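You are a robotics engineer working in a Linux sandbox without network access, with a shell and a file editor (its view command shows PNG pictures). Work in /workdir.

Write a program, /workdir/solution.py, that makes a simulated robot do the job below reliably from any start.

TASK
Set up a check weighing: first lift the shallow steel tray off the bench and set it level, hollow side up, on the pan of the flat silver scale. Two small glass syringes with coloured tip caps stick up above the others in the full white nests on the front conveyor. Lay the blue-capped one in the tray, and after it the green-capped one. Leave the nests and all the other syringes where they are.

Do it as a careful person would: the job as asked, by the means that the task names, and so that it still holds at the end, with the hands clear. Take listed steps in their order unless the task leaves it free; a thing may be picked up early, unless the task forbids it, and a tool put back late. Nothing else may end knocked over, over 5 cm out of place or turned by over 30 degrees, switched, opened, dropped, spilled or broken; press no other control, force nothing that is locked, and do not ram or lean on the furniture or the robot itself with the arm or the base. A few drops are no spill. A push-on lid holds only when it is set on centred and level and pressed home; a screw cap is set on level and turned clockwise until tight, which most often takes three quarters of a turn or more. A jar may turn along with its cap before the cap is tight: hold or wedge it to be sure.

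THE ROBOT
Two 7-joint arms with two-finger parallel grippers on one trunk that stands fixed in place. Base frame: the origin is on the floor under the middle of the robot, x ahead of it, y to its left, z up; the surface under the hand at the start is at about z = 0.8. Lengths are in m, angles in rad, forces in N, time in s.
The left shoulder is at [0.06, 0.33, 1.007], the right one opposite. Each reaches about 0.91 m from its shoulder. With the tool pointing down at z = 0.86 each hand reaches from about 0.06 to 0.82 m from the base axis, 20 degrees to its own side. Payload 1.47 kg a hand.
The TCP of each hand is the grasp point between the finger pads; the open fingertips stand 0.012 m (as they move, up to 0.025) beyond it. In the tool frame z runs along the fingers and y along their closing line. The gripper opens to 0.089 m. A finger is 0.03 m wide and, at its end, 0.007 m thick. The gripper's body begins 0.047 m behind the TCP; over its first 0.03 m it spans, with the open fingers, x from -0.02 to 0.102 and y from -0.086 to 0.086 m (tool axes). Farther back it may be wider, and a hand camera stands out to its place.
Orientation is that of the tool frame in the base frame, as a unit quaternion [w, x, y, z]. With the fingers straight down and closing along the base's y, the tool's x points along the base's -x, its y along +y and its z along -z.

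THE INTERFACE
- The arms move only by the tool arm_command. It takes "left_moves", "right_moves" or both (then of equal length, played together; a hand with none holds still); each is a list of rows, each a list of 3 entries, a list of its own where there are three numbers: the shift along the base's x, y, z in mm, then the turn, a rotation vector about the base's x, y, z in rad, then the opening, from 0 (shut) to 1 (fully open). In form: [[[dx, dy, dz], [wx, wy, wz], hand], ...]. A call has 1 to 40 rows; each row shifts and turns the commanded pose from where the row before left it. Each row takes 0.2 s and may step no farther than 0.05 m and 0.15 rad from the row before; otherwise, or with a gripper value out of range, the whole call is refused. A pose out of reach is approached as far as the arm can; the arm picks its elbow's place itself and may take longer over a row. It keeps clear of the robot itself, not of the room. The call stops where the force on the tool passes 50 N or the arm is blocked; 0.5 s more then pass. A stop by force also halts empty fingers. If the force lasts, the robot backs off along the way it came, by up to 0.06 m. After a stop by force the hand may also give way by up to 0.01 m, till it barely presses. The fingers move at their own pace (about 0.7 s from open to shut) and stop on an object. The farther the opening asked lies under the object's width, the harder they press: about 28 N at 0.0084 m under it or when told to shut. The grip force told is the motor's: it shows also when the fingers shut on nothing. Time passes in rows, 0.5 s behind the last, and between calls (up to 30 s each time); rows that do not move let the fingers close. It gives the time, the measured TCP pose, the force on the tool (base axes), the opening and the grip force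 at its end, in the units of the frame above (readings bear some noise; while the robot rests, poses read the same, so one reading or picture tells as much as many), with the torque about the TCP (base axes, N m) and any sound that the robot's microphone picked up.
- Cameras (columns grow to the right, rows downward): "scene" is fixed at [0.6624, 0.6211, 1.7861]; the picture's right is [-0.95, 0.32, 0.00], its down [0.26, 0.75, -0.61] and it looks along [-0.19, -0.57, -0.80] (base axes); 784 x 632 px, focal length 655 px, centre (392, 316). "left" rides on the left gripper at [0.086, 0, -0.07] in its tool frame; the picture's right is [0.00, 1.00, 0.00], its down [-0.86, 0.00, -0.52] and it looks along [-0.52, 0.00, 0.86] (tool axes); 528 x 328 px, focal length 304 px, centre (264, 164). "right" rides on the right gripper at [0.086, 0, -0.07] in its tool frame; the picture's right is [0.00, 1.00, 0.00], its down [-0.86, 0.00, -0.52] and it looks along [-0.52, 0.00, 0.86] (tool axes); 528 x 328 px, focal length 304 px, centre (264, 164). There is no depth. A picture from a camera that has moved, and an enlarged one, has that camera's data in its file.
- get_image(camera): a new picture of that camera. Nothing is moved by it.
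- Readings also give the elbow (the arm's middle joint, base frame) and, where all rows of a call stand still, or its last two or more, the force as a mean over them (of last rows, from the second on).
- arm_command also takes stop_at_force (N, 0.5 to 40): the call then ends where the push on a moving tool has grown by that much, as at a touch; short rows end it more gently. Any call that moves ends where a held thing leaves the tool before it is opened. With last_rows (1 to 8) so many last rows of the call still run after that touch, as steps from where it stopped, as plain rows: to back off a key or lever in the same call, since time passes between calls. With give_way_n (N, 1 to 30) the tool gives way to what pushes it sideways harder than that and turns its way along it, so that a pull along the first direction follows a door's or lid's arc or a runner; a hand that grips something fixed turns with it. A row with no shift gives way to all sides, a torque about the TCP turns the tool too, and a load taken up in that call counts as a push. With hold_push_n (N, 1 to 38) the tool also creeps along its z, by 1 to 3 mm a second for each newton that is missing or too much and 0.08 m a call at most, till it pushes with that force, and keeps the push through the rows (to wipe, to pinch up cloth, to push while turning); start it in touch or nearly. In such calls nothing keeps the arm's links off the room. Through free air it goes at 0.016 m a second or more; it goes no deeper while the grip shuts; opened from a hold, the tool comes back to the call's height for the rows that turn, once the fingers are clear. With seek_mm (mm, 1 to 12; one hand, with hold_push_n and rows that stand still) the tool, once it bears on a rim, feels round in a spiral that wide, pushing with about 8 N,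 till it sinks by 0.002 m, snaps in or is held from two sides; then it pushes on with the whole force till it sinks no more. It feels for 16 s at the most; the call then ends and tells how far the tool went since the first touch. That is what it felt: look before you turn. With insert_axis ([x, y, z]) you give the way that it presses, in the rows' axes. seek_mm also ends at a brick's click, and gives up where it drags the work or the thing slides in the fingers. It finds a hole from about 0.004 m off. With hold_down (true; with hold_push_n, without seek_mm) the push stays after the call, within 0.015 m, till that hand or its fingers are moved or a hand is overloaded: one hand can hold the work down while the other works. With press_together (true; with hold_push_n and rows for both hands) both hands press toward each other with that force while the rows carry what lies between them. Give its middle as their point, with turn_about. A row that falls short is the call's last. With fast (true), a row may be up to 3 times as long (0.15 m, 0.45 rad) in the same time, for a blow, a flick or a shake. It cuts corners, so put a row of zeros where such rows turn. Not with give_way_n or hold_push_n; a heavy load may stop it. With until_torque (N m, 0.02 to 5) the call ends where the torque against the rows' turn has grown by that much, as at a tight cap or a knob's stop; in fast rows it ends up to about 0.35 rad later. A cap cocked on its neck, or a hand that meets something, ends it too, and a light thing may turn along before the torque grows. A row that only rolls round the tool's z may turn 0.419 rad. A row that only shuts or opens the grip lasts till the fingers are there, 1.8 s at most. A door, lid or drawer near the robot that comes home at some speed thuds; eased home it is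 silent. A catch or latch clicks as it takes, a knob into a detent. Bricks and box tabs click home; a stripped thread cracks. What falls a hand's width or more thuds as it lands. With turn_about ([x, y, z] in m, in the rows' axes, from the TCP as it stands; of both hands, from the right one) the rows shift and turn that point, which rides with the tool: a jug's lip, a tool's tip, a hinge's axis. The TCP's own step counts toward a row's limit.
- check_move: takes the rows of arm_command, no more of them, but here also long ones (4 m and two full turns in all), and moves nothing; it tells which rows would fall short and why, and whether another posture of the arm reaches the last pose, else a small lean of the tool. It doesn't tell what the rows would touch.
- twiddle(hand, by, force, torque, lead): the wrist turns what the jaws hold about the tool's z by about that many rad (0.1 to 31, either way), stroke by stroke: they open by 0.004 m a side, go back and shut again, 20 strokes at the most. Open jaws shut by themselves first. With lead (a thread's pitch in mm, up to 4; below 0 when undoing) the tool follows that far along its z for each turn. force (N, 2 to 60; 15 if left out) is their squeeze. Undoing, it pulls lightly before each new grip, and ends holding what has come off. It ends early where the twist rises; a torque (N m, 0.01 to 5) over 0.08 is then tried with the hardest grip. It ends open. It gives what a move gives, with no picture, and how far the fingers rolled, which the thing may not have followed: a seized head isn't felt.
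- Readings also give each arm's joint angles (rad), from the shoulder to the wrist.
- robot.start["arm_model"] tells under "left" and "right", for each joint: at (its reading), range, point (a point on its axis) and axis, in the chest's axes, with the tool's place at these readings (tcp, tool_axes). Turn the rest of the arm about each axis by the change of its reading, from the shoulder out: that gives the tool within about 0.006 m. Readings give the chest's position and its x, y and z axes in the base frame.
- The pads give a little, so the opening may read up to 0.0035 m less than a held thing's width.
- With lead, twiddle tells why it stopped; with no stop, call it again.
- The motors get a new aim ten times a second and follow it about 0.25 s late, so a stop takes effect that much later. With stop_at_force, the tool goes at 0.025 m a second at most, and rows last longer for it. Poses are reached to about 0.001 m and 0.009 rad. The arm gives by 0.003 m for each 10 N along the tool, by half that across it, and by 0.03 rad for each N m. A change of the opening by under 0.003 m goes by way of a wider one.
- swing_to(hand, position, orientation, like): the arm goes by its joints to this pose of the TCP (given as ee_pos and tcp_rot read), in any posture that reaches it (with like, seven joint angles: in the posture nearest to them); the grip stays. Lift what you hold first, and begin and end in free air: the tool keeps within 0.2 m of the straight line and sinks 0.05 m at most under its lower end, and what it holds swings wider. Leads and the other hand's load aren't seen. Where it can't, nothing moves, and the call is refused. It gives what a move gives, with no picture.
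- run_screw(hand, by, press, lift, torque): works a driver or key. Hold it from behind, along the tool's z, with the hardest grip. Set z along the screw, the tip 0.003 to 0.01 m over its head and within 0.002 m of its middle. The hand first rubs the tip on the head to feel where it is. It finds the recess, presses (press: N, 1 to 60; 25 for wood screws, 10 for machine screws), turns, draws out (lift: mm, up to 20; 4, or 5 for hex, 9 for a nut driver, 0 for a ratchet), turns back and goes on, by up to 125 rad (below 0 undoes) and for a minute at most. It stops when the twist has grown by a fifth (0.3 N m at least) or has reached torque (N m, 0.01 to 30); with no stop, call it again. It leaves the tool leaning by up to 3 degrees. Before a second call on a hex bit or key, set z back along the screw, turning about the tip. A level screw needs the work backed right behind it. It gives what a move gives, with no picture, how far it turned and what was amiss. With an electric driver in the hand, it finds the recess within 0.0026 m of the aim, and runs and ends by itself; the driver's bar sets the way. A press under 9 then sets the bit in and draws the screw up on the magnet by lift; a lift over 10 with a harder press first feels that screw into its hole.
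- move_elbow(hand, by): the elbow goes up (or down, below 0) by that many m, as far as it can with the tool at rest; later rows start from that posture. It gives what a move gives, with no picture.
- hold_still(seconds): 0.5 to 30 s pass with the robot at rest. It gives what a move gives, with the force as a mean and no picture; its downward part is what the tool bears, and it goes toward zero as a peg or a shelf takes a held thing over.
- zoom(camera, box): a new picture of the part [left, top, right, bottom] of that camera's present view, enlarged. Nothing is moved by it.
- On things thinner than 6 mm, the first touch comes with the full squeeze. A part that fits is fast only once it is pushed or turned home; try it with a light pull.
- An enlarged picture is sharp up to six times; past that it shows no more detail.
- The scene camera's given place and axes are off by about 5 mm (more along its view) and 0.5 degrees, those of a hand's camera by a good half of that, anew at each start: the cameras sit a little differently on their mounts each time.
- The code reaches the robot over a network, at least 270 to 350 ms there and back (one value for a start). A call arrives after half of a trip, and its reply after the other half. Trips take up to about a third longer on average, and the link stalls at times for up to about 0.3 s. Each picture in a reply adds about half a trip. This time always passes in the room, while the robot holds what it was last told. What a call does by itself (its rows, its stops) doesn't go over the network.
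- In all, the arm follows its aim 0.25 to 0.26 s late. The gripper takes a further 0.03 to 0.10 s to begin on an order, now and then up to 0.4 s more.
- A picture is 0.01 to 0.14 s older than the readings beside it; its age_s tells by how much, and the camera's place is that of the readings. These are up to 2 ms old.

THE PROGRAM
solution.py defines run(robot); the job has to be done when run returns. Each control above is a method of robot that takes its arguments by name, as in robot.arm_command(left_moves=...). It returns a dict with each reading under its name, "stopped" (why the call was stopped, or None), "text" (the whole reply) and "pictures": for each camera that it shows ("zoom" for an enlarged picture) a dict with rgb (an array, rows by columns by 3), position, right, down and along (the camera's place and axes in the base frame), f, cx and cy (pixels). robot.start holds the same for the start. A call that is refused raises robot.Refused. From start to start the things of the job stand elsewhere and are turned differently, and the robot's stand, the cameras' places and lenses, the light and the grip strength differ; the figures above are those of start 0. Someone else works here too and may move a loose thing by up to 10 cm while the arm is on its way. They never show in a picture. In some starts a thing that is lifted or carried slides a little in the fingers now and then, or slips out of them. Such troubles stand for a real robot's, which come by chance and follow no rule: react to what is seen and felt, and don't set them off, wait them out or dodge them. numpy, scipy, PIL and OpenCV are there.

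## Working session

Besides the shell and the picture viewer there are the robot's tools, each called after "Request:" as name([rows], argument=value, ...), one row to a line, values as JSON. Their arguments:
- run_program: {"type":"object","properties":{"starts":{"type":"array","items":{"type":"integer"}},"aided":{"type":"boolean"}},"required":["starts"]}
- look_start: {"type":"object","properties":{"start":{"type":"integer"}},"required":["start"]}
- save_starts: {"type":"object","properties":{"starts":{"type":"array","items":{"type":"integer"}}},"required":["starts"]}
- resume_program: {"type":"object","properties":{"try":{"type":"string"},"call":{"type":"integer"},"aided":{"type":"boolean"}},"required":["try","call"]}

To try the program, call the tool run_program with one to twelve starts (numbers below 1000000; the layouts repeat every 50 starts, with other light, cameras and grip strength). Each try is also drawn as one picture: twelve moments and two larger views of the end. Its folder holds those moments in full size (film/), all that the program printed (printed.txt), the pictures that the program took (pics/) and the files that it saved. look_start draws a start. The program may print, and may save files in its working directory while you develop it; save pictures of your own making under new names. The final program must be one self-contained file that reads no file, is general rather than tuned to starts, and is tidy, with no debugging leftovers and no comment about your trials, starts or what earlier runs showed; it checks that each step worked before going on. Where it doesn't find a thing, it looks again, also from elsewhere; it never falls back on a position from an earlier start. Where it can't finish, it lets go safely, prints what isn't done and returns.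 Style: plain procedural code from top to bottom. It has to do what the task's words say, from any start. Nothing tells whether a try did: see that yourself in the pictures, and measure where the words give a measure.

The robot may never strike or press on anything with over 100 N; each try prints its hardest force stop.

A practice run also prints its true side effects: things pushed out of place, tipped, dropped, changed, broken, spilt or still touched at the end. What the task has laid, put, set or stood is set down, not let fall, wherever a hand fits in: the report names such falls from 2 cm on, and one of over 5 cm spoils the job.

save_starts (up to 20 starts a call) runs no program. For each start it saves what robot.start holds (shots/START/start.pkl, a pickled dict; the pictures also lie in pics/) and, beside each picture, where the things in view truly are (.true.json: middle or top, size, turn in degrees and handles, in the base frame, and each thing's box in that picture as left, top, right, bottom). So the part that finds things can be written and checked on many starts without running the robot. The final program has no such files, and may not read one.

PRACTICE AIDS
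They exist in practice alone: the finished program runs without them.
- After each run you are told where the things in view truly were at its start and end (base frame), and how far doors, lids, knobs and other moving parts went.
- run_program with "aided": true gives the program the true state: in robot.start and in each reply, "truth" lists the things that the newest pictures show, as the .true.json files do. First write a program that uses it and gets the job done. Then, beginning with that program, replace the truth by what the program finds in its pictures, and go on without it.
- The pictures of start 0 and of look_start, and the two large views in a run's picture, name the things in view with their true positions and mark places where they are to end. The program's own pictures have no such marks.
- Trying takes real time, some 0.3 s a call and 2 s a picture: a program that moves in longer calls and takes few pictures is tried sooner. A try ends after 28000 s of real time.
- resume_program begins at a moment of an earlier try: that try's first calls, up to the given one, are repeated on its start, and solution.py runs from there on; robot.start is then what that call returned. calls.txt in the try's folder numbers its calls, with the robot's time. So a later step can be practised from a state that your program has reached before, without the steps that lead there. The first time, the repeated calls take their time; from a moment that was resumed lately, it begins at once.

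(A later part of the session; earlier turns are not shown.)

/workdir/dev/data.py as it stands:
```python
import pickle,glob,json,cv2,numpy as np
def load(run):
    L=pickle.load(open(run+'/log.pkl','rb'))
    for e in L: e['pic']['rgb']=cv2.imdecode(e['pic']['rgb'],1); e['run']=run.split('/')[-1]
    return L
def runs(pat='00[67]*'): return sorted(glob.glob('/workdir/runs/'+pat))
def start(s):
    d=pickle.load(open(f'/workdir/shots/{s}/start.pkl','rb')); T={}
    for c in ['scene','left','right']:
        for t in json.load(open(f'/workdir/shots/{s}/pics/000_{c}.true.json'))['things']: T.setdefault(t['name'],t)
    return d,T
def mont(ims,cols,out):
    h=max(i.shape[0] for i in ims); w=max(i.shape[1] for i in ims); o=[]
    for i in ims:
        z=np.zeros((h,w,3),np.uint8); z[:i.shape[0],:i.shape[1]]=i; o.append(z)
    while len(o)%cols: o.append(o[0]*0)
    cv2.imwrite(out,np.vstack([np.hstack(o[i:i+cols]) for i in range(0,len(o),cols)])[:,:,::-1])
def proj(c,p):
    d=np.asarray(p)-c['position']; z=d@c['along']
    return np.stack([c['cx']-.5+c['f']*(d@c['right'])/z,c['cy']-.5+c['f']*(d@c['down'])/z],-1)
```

View /tmp/a.png

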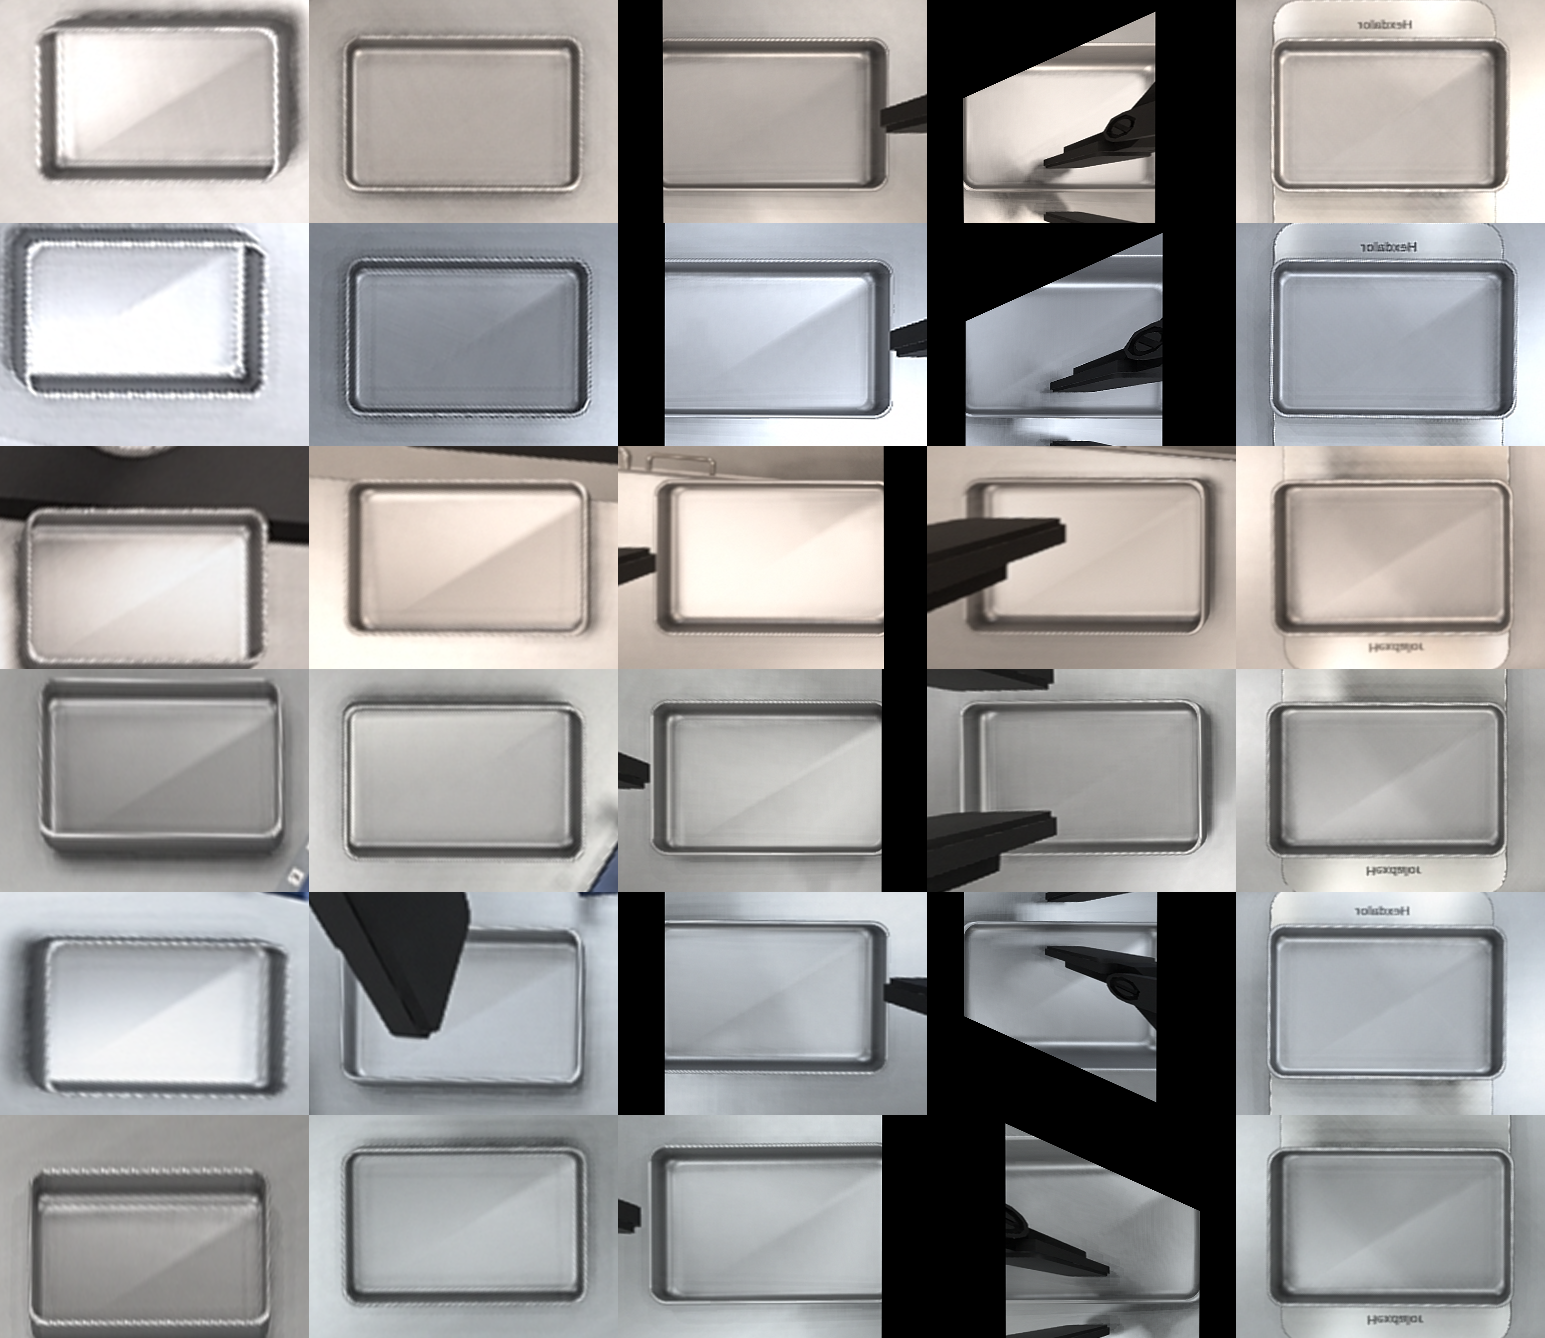

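```bash
cd /workdir/dev; cat > fing.py <<'E'
from data import *
from scipy.spatial.transform import Rotation as Rot
def pose(r,h):
    q=r[h+'_tcp_rot']; return np.array(r[h+'_ee_pos']),Rot.from_quat([q[1],q[2],q[3],q[0]]).as_matrix()
def feats(rgbs):
    g=np.max([i.astype(np.float32).mean(2) for i in rgbs],0)
    k=4
    G=cv2.resize(g,None,fx=k,fy=k,interpolation=cv2.INTER_LINEAR)
    H,W=G.shape
    dark=np.percentile(g[-60:],10); bright=np.median(g[190:290])
    m=(G<dark+0.4*(bright-dark)).astype(np.uint8); m[:H//2]=0
    m=cv2.morphologyEx(m,cv2.MORPH_OPEN,np.ones((9,9),np.uint8))
    n,lab,st,_=cv2.connectedComponentsWithStats(m)
    out=[]
    for sg in(-1,1):
        c=[i for i in range(1,n) if sg*(st[i,0]+st[i,2]/2-W/2)>0]
        i=max(c,key=lambda i:st[i,4]); x,y,w,h,_=st[i]
        out.append(((x+w if sg<0 else x)/k,y/k))
    return np.array(out),dark,bright
if __name__=='__main__':
    F=[]
    for r in runs():
        L=load(r)
        for h in('left','right'):
            E=[e for e in L if e['cam']==h and not e['zoom'] and e['read'][h+'_grip_width']>0.087]
            f,d,b=feats([e['pic']['rgb'] for e in E]); f1,_,_=feats([E[0]['pic']['rgb']])
            p,R=pose(E[0]['read'],h); c=E[0]['pic']
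            print(r[-8:],h[0],f.ravel(),np.abs(f1-f).max(),int(d),int(b),E[0]['read'][h+'_grip_width'],np.round(R.T@(c['position']-p),4),np.round(R.T@c['along'],3))
            F.append(f.ravel())
    print(np.mean(F,0),np.std(F,0))
E
python3 fing.py
```

```text
6_start0 l [149.  223.5 372.5 223.5] 10.75 33 198 0.0889 [ 0.0861  0.0006 -0.0694] [-0.519 -0.002  0.855]
6_start0 r [154.5  226.   379.5  224.25] 0.25 40 209 0.0891 [ 0.086   0.0003 -0.0699] [-0.519 -0.     0.855]
6_start1 l [152.5  219.   374.75 219.5 ] 11.5 35 214 0.0887 [ 0.0858 -0.0003 -0.0698] [-0.518 -0.002  0.855]
6_start1 r [158.25 215.   374.   214.25] 0.25 37 226 0.0887 [ 0.0861 -0.0002 -0.069 ] [-0.518 -0.001  0.855]
6_start2 l [156.75 211.5  378.75 212.75] 0.5 38 216 0.0887 [ 0.0865 -0.0002 -0.0699] [-0.518 -0.001  0.856]
6_start2 r [148.75 223.25 382.75 223.25] 0.25 36 196 0.0888 [ 0.0869 -0.     -0.0692] [-0.518 -0.002  0.855]
6_start7 l [155.75 214.25 380.5  214.75] 0.5 36 204 0.0889 [ 0.0866 -0.0007 -0.0697] [-0.518  0.002  0.856]
6_start7 r [164.5  216.75 376.25 216.5 ] 0.25 38 201 0.0887 [ 0.0853 -0.0001 -0.0676] [-0.519  0.001  0.855]
_start11 l [152.75 219.   390.5  219.  ] 0.25 33 195 0.0889 [ 0.0866  0.     -0.0698] [-0.517  0.001  0.856]
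_start11 r [162.   211.75 380.75 211.  ] 0.5 36 187 0.0888 [ 0.0865  0.0002 -0.0694] [-0.518  0.002  0.856]
_start14 l [156.  217.5 381.  218. ] 0.25 36 197 0.0888 [ 0.0862 -0.0004 -0.0699] [-0.519  0.002  0.855]
_start14 r [139.25 219.25 378.   219.5 ] 0.5 35 191 0.0888 [ 0.0867 -0.0003 -0.0697] [-0.52   0.003  0.854]
_start15 l [147.5  220.   376.25 220.75] 0.5 39 213 0.0889 [ 0.087  -0.001  -0.0695] [-0.516  0.001  0.857]
_start15 r [152.   221.5  381.25 221.5 ] 0.0 37 205 0.0888 [ 0.0866 -0.0005 -0.0696] [-0.516 -0.001  0.857]
_start21 l [156.5  216.75 369.75 216.  ] 0.0 33 192 0.0887 [ 0.0862 -0.0001 -0.0694] [-0.517  0.002  0.856]
_start21 r [162.25 220.5  382.   221.5 ] 0.75 39 203 0.0888 [ 0.0871 -0.0003 -0.0697] [-0.517  0.002  0.856]
_start28 l [157.25 221.75 382.25 221.75] 0.25 33 202 0.0889 [ 0.0866  0.0001 -0.0692] [-0.517 -0.002  0.856]
_start28 r [155.5  217.25 384.75 217.5 ] 0.25 28 179 0.0888 [ 0.0867  0.     -0.0693] [-0.519  0.     0.855]
7_start3 l [141.75 220.75 377.   221.25] 0.5 34 192 0.089 [ 0.086   0.0011 -0.0698] [-0.518 -0.001  0.856]
7_start3 r [157.25 212.5  380.   211.25] 0.25 40 213 0.0888 [ 0.0861  0.0006 -0.0693] [-0.518 -0.002  0.855]
_start32 l [147.   214.25 370.25 213.  ] 49.25 34 214 0.0888 [ 0.0856  0.0005 -0.0698] [-0.518  0.     0.855]
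_start32 r [157.75 224.75 385.75 225.75] 0.25 37 195 0.0886 [ 0.0867  0.0005 -0.0697] [-0.518 -0.001  0.856]
_start34 l [131.75 226.5  378.25 226.25] 0.5 35 200 0.0888 [ 0.0862 -0.0006 -0.0698] [-0.516  0.003  0.857]
_start34 r [155.5  216.25 376.5  215.25] 0.5 30 173 0.0889 [ 0.0866 -0.0006 -0.069 ] [-0.518  0.002  0.855]
7_start4 l [146.25 230.5  384.5  230.5 ] 0.75 34 188 0.0887 [ 0.0868 -0.0003 -0.0697] [-0.517 -0.001  0.856]
7_start4 r [153.  218.5 384.  218.5] 0.25 36 195 0.0887 [ 0.0862 -0.0003 -0.0693] [-0.517 -0.     0.856]
7_start9 l [147.5  228.   380.75 227.25] 0.75 31 191 0.0888 [ 0.0867  0.0002 -0.07  ] [-0.517 -0.001  0.856]
7_start9 r [156.5  216.75 371.5  217.  ] 0.25 33 196 0.0888 [ 0.0866 -0.0001 -0.0693] [-0.518  0.001  0.855]
[152.6875     219.40178571 379.07142857 219.33035714] [7.06305308 4.80343036 4.81434665 4.8789149 ]
```

```bash
cd /workdir/dev; python3 - <<'E'
from data import *
ims=[]
for r,h in((runs()[1],'right'),(runs()[5],'left'),(runs()[12],'left')):
    L=load(r)
    z=[i for i,e in enumerate(L) if e['zoom'] and e['cam']==h]
    i=z[1]
    for j in (z[0]-3,i-1,i,i+1,i+3,i+5,i+6,z[2]): ims.append(cv2.resize(L[j]['pic']['rgb'],(396,246),interpolation=cv2.INTER_AREA))
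mont(ims,4,'/tmp/a.png')
E
```

```text
(no output)
```

View /tmp/a.png

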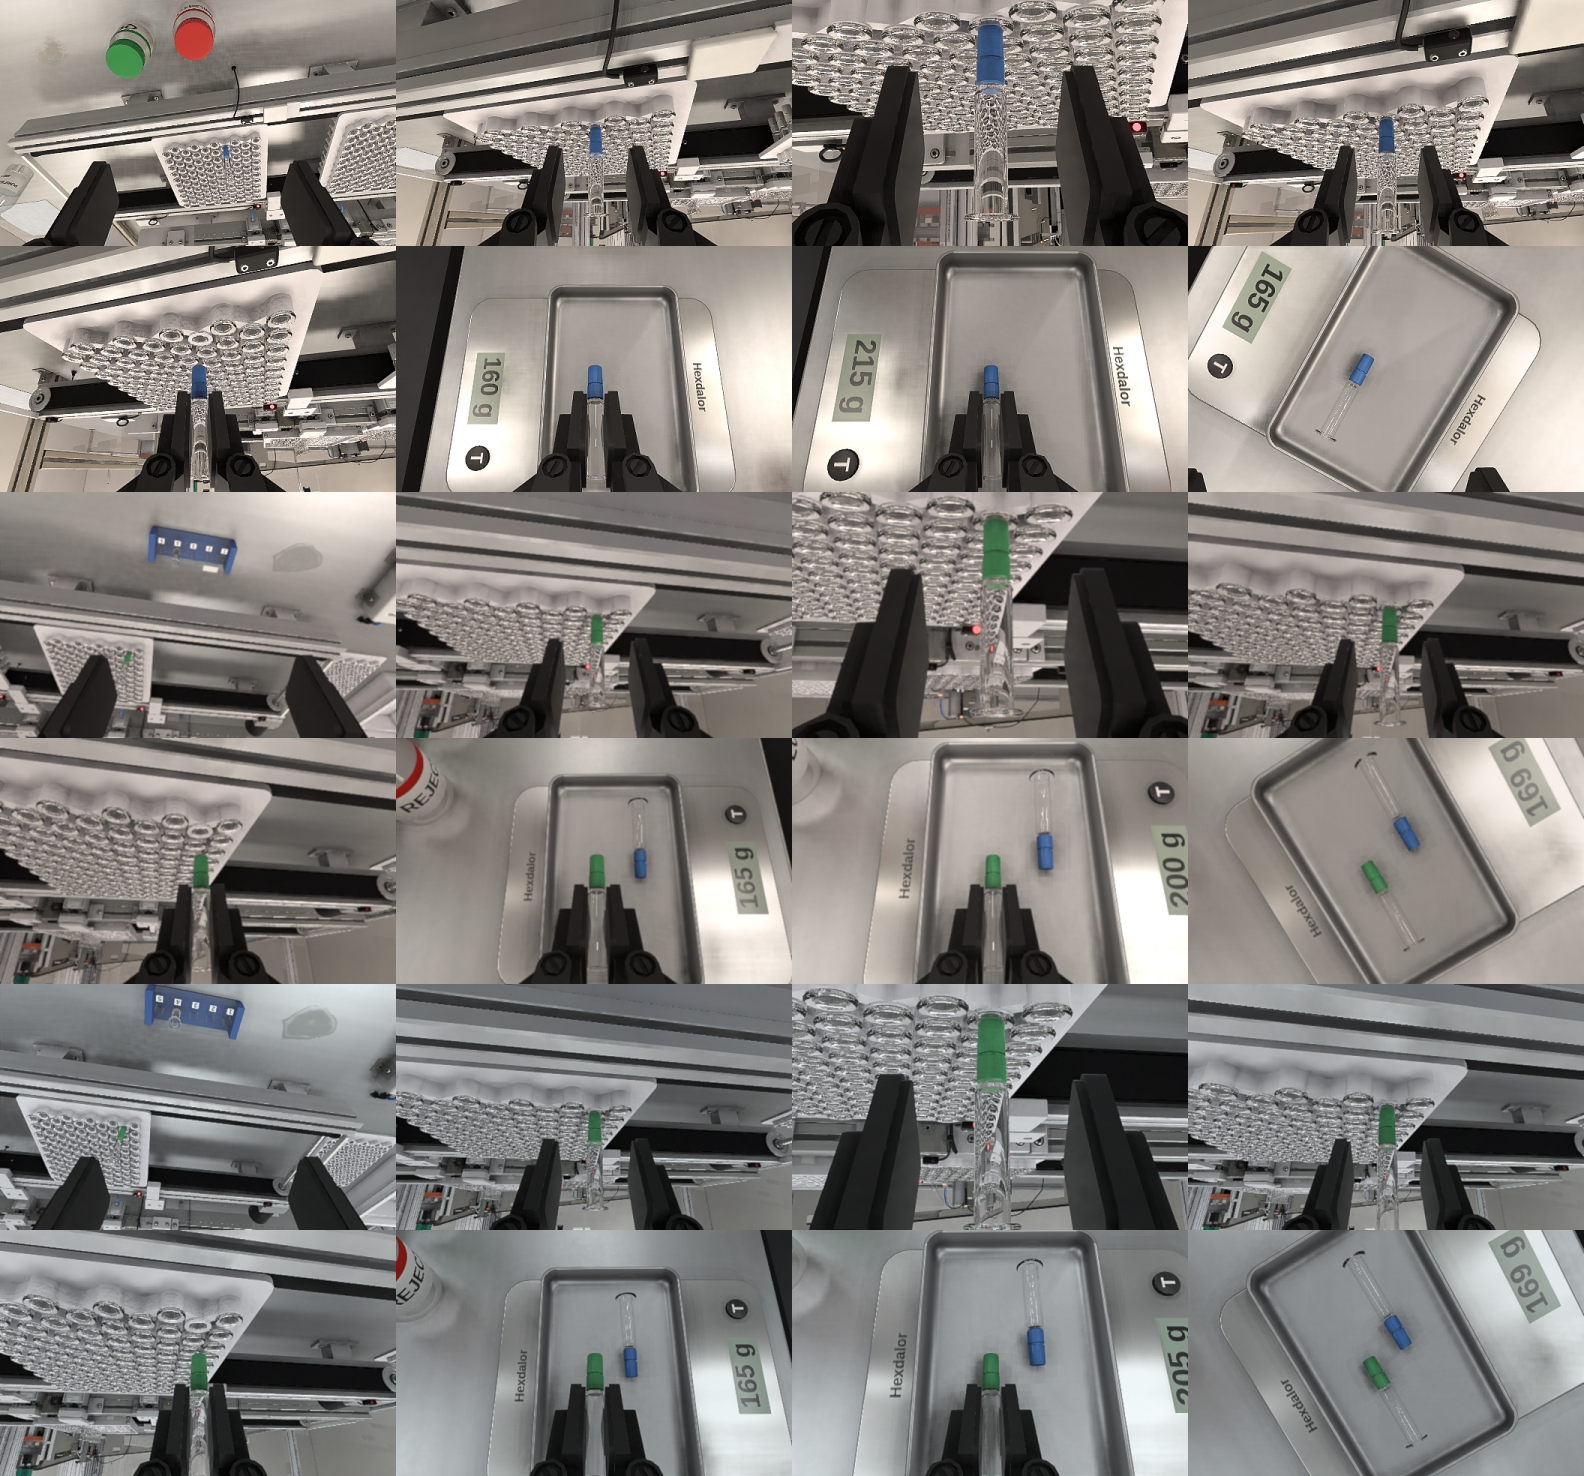

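```bash
cd /workdir/dev; cat > cal.py <<'E'
from fing import *
from scipy.optimize import least_squares
def chroma(rgb,col):
    x=rgb.astype(np.float32); x=x/np.median(x.reshape(-1,3)[::7]/(x.reshape(-1,3)[::7].mean(1,keepdims=True)+1),0)+8
    R,G,B=x[...,0],x[...,1],x[...,2]
    if col=='blue': return np.where((B>1.12*G)&(G>0.95*R),(B-R)/B,0)
    return np.where(G>1.12*B,(G-R)/G,0)
def blob(pic,col,near):
    c=chroma(pic['rgb'],col); n,lab,st,ce=cv2.connectedComponentsWithStats((c>0.28).astype(np.uint8))
    k=[i for i in range(1,n) if st[i,4]>10]
    if not k: return None
    i=min(k,key=lambda i:np.linalg.norm(ce[i]-near))
    if np.linalg.norm(ce[i]-near)>60: return None
    y,x=np.nonzero(lab==i); ev=np.linalg.eigvalsh(np.cov(x,y))
    return ce[i],st[i,4],np.sqrt(12*ev),np.median(c[lab==i])
D=[]
for r in runs():
    L=load(r)
    for h,col in(('left','green'),('right','blue')):
        E=[e for e in L if e['cam']==h and not e['zoom'] and e['read'][h+'_grip_width']>0.087]
        f,_,_=feats([e['pic']['rgb'] for e in E]); w=E[0]['read'][h+'_grip_width']
        obs=[]
        for e in L:
            t=e['truth'].get(col+' capped syringe')
            if e['cam']!=h or not t or t['tilt']!=0 or t['centre'][2]!=0.948 or e['read'][h+'_ee_pos'][0]<0.6 or e['read'][h+'_grip_width']<0.02: continue
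            P=np.array(t['centre'])-[0,0,0.022]; b=blob(e['pic'],col,proj(e['pic'],P))
            if b is None: continue
            z=(P-e['pic']['position'])@e['pic']['along']
            obs.append((e['pic'],P,b[0]))
            if r.endswith('t1') : print(col,e['zoom'],np.round(z,3),np.round(b[2]*z/e['pic']['f'],4),b[1],b[3])
        D.append((r[-7:],h,f,w,obs))
def shift(f,w,par):
    zA,yB,zB=par[:3]
    za=304*w/(f[1,0]-f[0,0]); dz=zA-za
    return np.array([-(f[:,0].mean()-264)*za/304,yB-(f[:,1].mean()-164)*(zB-dz)/304,dz])
def res(par,cal=True):
    out=[]
    for _,h,f,w,obs in D:
        d=shift(f,w,[par[0],par[1],0.108])*cal
        for pic,P,uv in obs:
            q=dict(pic); q['position']=pic['position']+d[0]*pic['right']+d[1]*pic['down']+d[2]*pic['along']
            P=P+[0,0,par[2]]; z=(P-q['position'])@q['along']
            out.append((proj(q,P)-uv)*z/q['f']*1000)
    return np.array(out)
print('uncal',res([0.1193,0.0197,0],False).std(0),res([0.1193,0.0197,0],False).mean(0))
print('mean par',res([0.1193,0.0197,0]).std(0),res([0.1193,0.0197,0]).mean(0))
s=least_squares(lambda p:res(p).ravel(),[0.1193,0.0197,0],loss='soft_l1',x_scale=0.001); print(s.x,res(s.x).std(0),res(s.x).mean(0),np.abs(res(s.x)).max(0))
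print(np.std([shift(f,w,[0.1193,0.0197,0.108]) for _,h,f,w,o in D],0))
# triangulation
for name,h,f,w,obs in D[:12]:
    d=shift(f,w,[0.1193,0.0197,0.108]); A=np.zeros((3,3)); b=np.zeros(3)
    for pic,P,uv in obs:
        o=pic['position']+d[0]*pic['right']+d[1]*pic['down']+d[2]*pic['along']
        v=pic['along']+(uv[0]+.5-pic['cx'])/pic['f']*pic['right']+(uv[1]+.5-pic['cy'])/pic['f']*pic['down']; v/=np.linalg.norm(v)
        M=np.eye(3)-np.outer(v,v); A+=M; b+=M@o
    print(name,h,np.round((np.linalg.solve(A,b)-P)*1000,1))
E
python3 cal.py
```

```text
green False 0.214 [0.0078 0.0178] 284 0.41986638
green False 0.214 [0.0077 0.0179] 278 0.41993314
green True 0.214 [0.0085 0.0184] 1513 0.42334715
green False 0.171 [0.0082 0.0193] 496 0.41974208
green False 0.171 [0.008  0.0194] 489 0.419654
green True 0.171 [0.0086 0.0196] 2557 0.42456108
green False 0.136 [0.0079 0.0192] 757 0.39814582
blue False 0.212 [0.0085 0.0208] 375 0.5510299
blue False 0.212 [0.0085 0.0209] 376 0.54934037
blue True 0.212 [0.0089 0.0189] 1665 0.56070256
blue False 0.17 [0.0089 0.0197] 564 0.5641658
blue False 0.17 [0.0089 0.0196] 558 0.5649096
blue True 0.17 [0.009  0.0197] 2717 0.5706977
blue False 0.135 [0.0085 0.019 ] 821 0.5378823
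uncal [1.76289699 1.40169922] [-0.76629639  0.30018578]
mean par [0.42270593 0.49237517] [-0.01949507  0.25167234]
[ 0.13242258 -0.01230914 -0.03268089] [0.40285537 0.45769171] [-0.02613609 -0.00345713] [0.96579618 1.33346763]
[0.00171496 0.0013848  0.00426974]
_start0 left [-4.5 -0.1  1.4]
_start0 right [ 3.  -1.2 -1.1]
_start1 left [-4.1 -0.7  1.2]
_start1 right [ 3.4 -1.7 -1.5]
_start2 left [ 1.2  0.5 -0.5]
_start2 right [-1.3  0.1 -0.1]
_start7 left [-1.  -0.1  0.7]
_start7 right [ 6.2 -2.2 -2.9]
start11 left [-0.3  0.6 -0.1]
start11 right [ 4.6 -1.5 -2.1]
start14 left [-2.8 -0.3  0.4]
start14 right [ 3.1 -1.1 -1.6]
```

```bash
cd /workdir/dev; cat >> data.py <<'E'
def calibrated(run):
    from fing import feats
    L=load(run)
    for h in('left','right'):
        E=[e for e in L if e['cam']==h and not e['zoom'] and e['read'][h+'_grip_width']>0.087]
        f,_,_=feats([e['pic']['rgb'] for e in E]); w=E[0]['read'][h+'_grip_width']
        za=304*w/(f[1,0]-f[0,0]); dz=0.1193-za
        d=np.array([-(f[:,0].mean()-264)*za/304,0.0195-(f[:,1].mean()-164)*(0.108-dz)/304,dz])
        for e in L:
            if e['cam']==h:
                p=e['pic']; p['position']=p['position']+d[0]*p['right']+d[1]*p['down']+d[2]*p['along']
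    return L
E
python3 - <<'E'
from data import *
from scipy.ndimage import map_coordinates
ts=np.arange(-0.024,0.0161,0.0005); rows={}; rs=[]
for r in runs():
    for e in calibrated(r):
        t=e['truth'].get('steel tray')
        if e['cam']=='scene' or e['zoom'] or not t or t['tilt']>0: continue
        pic=e['pic']; g=np.log(pic['rgb'].astype(float).mean(2)+10)
        a=np.radians(t['yaw']); u=np.array([np.cos(a),np.sin(a),0]); v=np.array([-u[1],u[0],0]); c=np.array(t['centre'])+[0,0,0.008]
        for n,d,hn,hd in((u,v,.085,.035),(-u,v,.085,.035),(v,u,.055,.065),(-v,u,.055,.065)):
            for k in np.arange(-hd,hd-0.01,0.02):
                q=c+n*hn+d*(k+0.01); dist=np.linalg.norm(q-pic['position'])
                if dist>0.33: continue
                P=c+n*hn+ts[:,None,None]*n+(k+np.linspace(0,.02,8))[None,:,None]*d
                m=proj(pic,P)
                if m[...,0].min()<0 or m[...,0].max()>527 or m[...,1].min()<0 or m[...,1].max()>195: continue
                pr=map_coordinates(g,[m[...,1],m[...,0]],order=1).mean(1)
                s=(pic['position']-q)@n/(pic['position']-q)[2]
                rows.setdefault(int(np.round(s/0.15)),[]).append(pr-pr[[0,1,-1,-2]].mean())
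print('t   ',' '.join('%4d'%(x*1000) for x in ts[8:70:2].round(4)))
ims=[]
for k in sorted(rows):
    if len(rows[k])<15: continue
    print('%5.2f'%(k*0.15),' '.join('%4d'%(x*100) for x in np.median(rows[k],0)[8:70:2]),len(rows[k]))
E
```

```text
t     -20  -19  -18  -17  -16  -15  -14  -13  -12  -11  -10   -9   -8   -7   -6   -5   -4   -3   -2   -1    0    1    2    3    4    5    6    7    8    9   10
-0.75  -13  -16  -18  -22  -24  -17  -14  -23  -51  -75  -82  -83  -80  -73  -65  -60  -58  -52  -18   -6    0    3    8    8    8    8    8    9    8    9    9 87
-0.60   -7   -8   -9  -12  -16  -16  -12  -14  -20  -41  -67  -79  -79  -74  -67  -61  -58  -48  -15   -8   -8   -5   -1   -1   -1   -2   -1    0    1    2    2 167
-0.45   -7   -8  -10  -12  -12  -12  -13   -9  -12  -18  -36  -63  -79  -81  -76  -69  -64  -54  -12   -7  -16   -7   -4   -3   -2   -1   -1   -2   -1   -1    0 373
-0.30   -4   -5   -6   -6   -7   -7   -6   -6   -4   -4   -9  -22  -52  -69  -74  -69  -62  -50   -8   -6  -16  -11   -9   -7   -5   -2   -1   -2   -2   -2   -1 492
-0.15   -9  -10  -11  -10  -10   -9   -9  -10  -10  -10   -9   -6   -3  -26  -60  -71  -70  -52   -5   -1  -15  -13   -8   -7   -4    0    2    2    2    3    4 296
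 0.00   -2   -2   -1   -1   -2   -3   -4   -4   -4   -4   -5   -6   -7  -13  -34  -56  -64  -52   -7  -11  -22  -21  -20  -18  -14  -10   -8   -6   -5   -5   -4 325
 0.30    0    0   -1   -1   -1    0    0   -1   -1   -1    0   -1   -4   -5   -9  -10  -15  -28   -3    2  -27  -56  -64  -68  -69  -65  -62  -51  -34  -23  -18 15
```

```bash
cd /workdir/dev; python3 - <<'E'
from data import *
ims=[]
for r in runs():
    L=calibrated(r)
    e=[e for e in L if e['cam']=='right'][0]; t=e['truth']['check scale']
    gy,gx=np.meshgrid(np.arange(-0.1,0.1,0.0005),np.arange(-0.125,-0.05,0.0005))
    P=np.array(t['centre'])+[0,0,0.009]+gx[...,None]*[1,0,0]+gy[...,None]*[0,1,0]
    m=proj(e['pic'],P).astype(np.float32); im=cv2.remap(e['pic']['rgb'],m[...,0],m[...,1],cv2.INTER_CUBIC); ims.append(im)
    x=im.astype(float)+8; g=np.log(x[...,1])-0.5*np.log(x[...,0]*x[...,2]); g-=np.median(g)
    n,lab,st,ce=cv2.connectedComponentsWithStats(cv2.morphologyEx((g>0.05).astype(np.uint8),cv2.MORPH_CLOSE,np.ones((15,15),np.uint8))); i=1+st[1:,4].argmax()
    d=(x.mean(2)<0.5*np.median(x)).astype(np.uint8); d[:,130:]=0; d[:40]=0; n2,l2,s2,c2=cv2.connectedComponentsWithStats(cv2.morphologyEx(d,cv2.MORPH_CLOSE,np.ones((9,9),np.uint8))); j=1+s2[1:,4].argmax()
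    print(r[-7:],'lcd',np.round(ce[i]*.5-[100,125],1),st[i,2:4]*.5,np.round(np.median(g[lab==i]),3),'btn',np.round(c2[j]*.5-[100,125],1),s2[j,2:4]*.5)
# caps lying, zoomed
for r in runs()[:10]:
    L=calibrated(r); e=[e for e in L if e['zoom'] and e['cam']=='left'][-1]
    for col in ('blue',):
        t=e['truth'][col+' capped syringe']; a=np.radians(t['yaw']); u=np.array([np.sin(a),-np.cos(a),0]); v=np.array([-u[1],u[0],0])
        gx,gy=np.meshgrid(np.arange(-0.04,0.04,0.0002),np.arange(-0.015,0.015,0.0002))
        m=proj(e['pic'],np.array(t['centre'])-[0,0,0.001]+gx[...,None]*u+gy[...,None]*v).astype(np.float32); im=cv2.remap(e['pic']['rgb'],m[...,0],m[...,1],cv2.INTER_CUBIC); ims.append(im)
        x=im.astype(float)+8; c=(x[...,2]-x[...,0])/x[...,2]; c-=np.median(c); w=(c>0.25).sum(0)*.2
        k=np.nonzero(w>3)[0]; print(round(k[0]*.2-40,1),round(k[-1]*.2-40,1),np.round(w[k[0]:k[-1]:7],1))
mont(ims,4,'/tmp/a.png')
E
```

```text
_start0 lcd [ -0.3 -85.5] [59.  23.5] 0.072 btn [-55.6 -85.4] [17.  16.5]
_start1 lcd [ -0.9 -86.5] [59.5 24. ] 0.074 btn [-56.1 -86.4] [17.5 17.5]
_start2 lcd [ -0.4 -88.6] [59.5 23.5] 0.071 btn [-55.6 -88.7] [17. 17.]
_start7 lcd [  0.1 -85. ] [58.5 23.5] 0.07 btn [-54.7 -85.3] [17. 17.]
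start11 lcd [  0.2 -85.3] [58.5 23. ] 0.069 btn [-54.6 -85.4] [16. 16.]
start14 lcd [  0.1 -85.7] [59. 23.] 0.07 btn [-54.9 -85.9] [16.5 16.5]
start15 lcd [  0. -87.] [59.5 24. ] 0.07 btn [-55.2 -87.1] [18.  17.5]
start21 lcd [  1.1 -85.7] [59.5 23.5] 0.073 btn [-53.9 -85.9] [16.5 16. ]
start28 lcd [  0.9 -85.9] [60. 24.] 0.076 btn [-54.4 -85.9] [16.5 16.5]
_start3 lcd [ -0.3 -86.9] [59.  23.5] 0.074 btn [-55.5 -86.9] [16.5 16.5]
start32 lcd [  1.  -86.3] [58.5 23. ] 0.07 btn [-54.  -86.8] [16. 16.]
start34 lcd [  0.1 -86.7] [59.5 24. ] 0.077 btn [-55.1 -86.7] [17. 17.]
_start4 lcd [ -0.9 -86.1] [59.  23.5] 0.072 btn [-55.9 -86.2] [16.  16.5]
_start9 lcd [  0.7 -86.7] [59.  23.5] 0.072 btn [-54.5 -86.7] [16.5 16.5]
10.2 32.0 [ 4.4  9.6 10.   9.6  9.8  9.8  9.6  8.6  9.4  9.2  9.2  9.   9.   9.
  8.6  8.6]
9.8 31.6 [4.4 9.4 9.6 9.8 9.6 9.8 9.4 8.6 9.4 9.4 9.  9.  9.  9.  8.8 8.4]
10.4 32.2 [5.2 9.4 9.8 9.8 9.8 9.8 9.4 8.8 9.4 9.4 9.4 9.2 9.  9.  8.8 8.6]
11.0 32.6 [5.  9.6 9.8 9.8 9.8 9.6 9.6 8.6 9.4 9.4 9.4 9.2 9.  9.  9.  8.6]
10.4 32.2 [5.  9.6 9.8 9.8 9.6 9.6 9.6 8.2 9.4 9.4 9.4 9.2 9.  9.  8.8 8.6]
9.4 31.4 [ 3.8  9.2  9.6  9.8  9.6 10.   9.6  8.8  9.4  9.4  9.4  9.2  9.   9.
  8.8  8.4]
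9.0 30.8 [4.2 9.2 9.8 9.8 9.8 9.8 9.6 8.8 9.4 9.4 9.4 9.2 9.  9.  9.  8.4]
9.6 31.4 [ 5.   9.6  9.8  9.8 10.  10.   9.6  8.6  9.6  9.6  9.4  9.2  9.2  9.
  9.   8.6]
10.4 32.0 [4.6 9.6 9.8 9.6 9.8 9.8 9.6 8.8 9.4 9.4 9.2 9.2 9.  9.  8.6 8. ]
9.6 31.4 [4.6 9.4 9.4 9.6 9.6 9.8 9.4 8.6 9.2 9.2 9.  9.2 9.  8.8 8.8 8.6]
```

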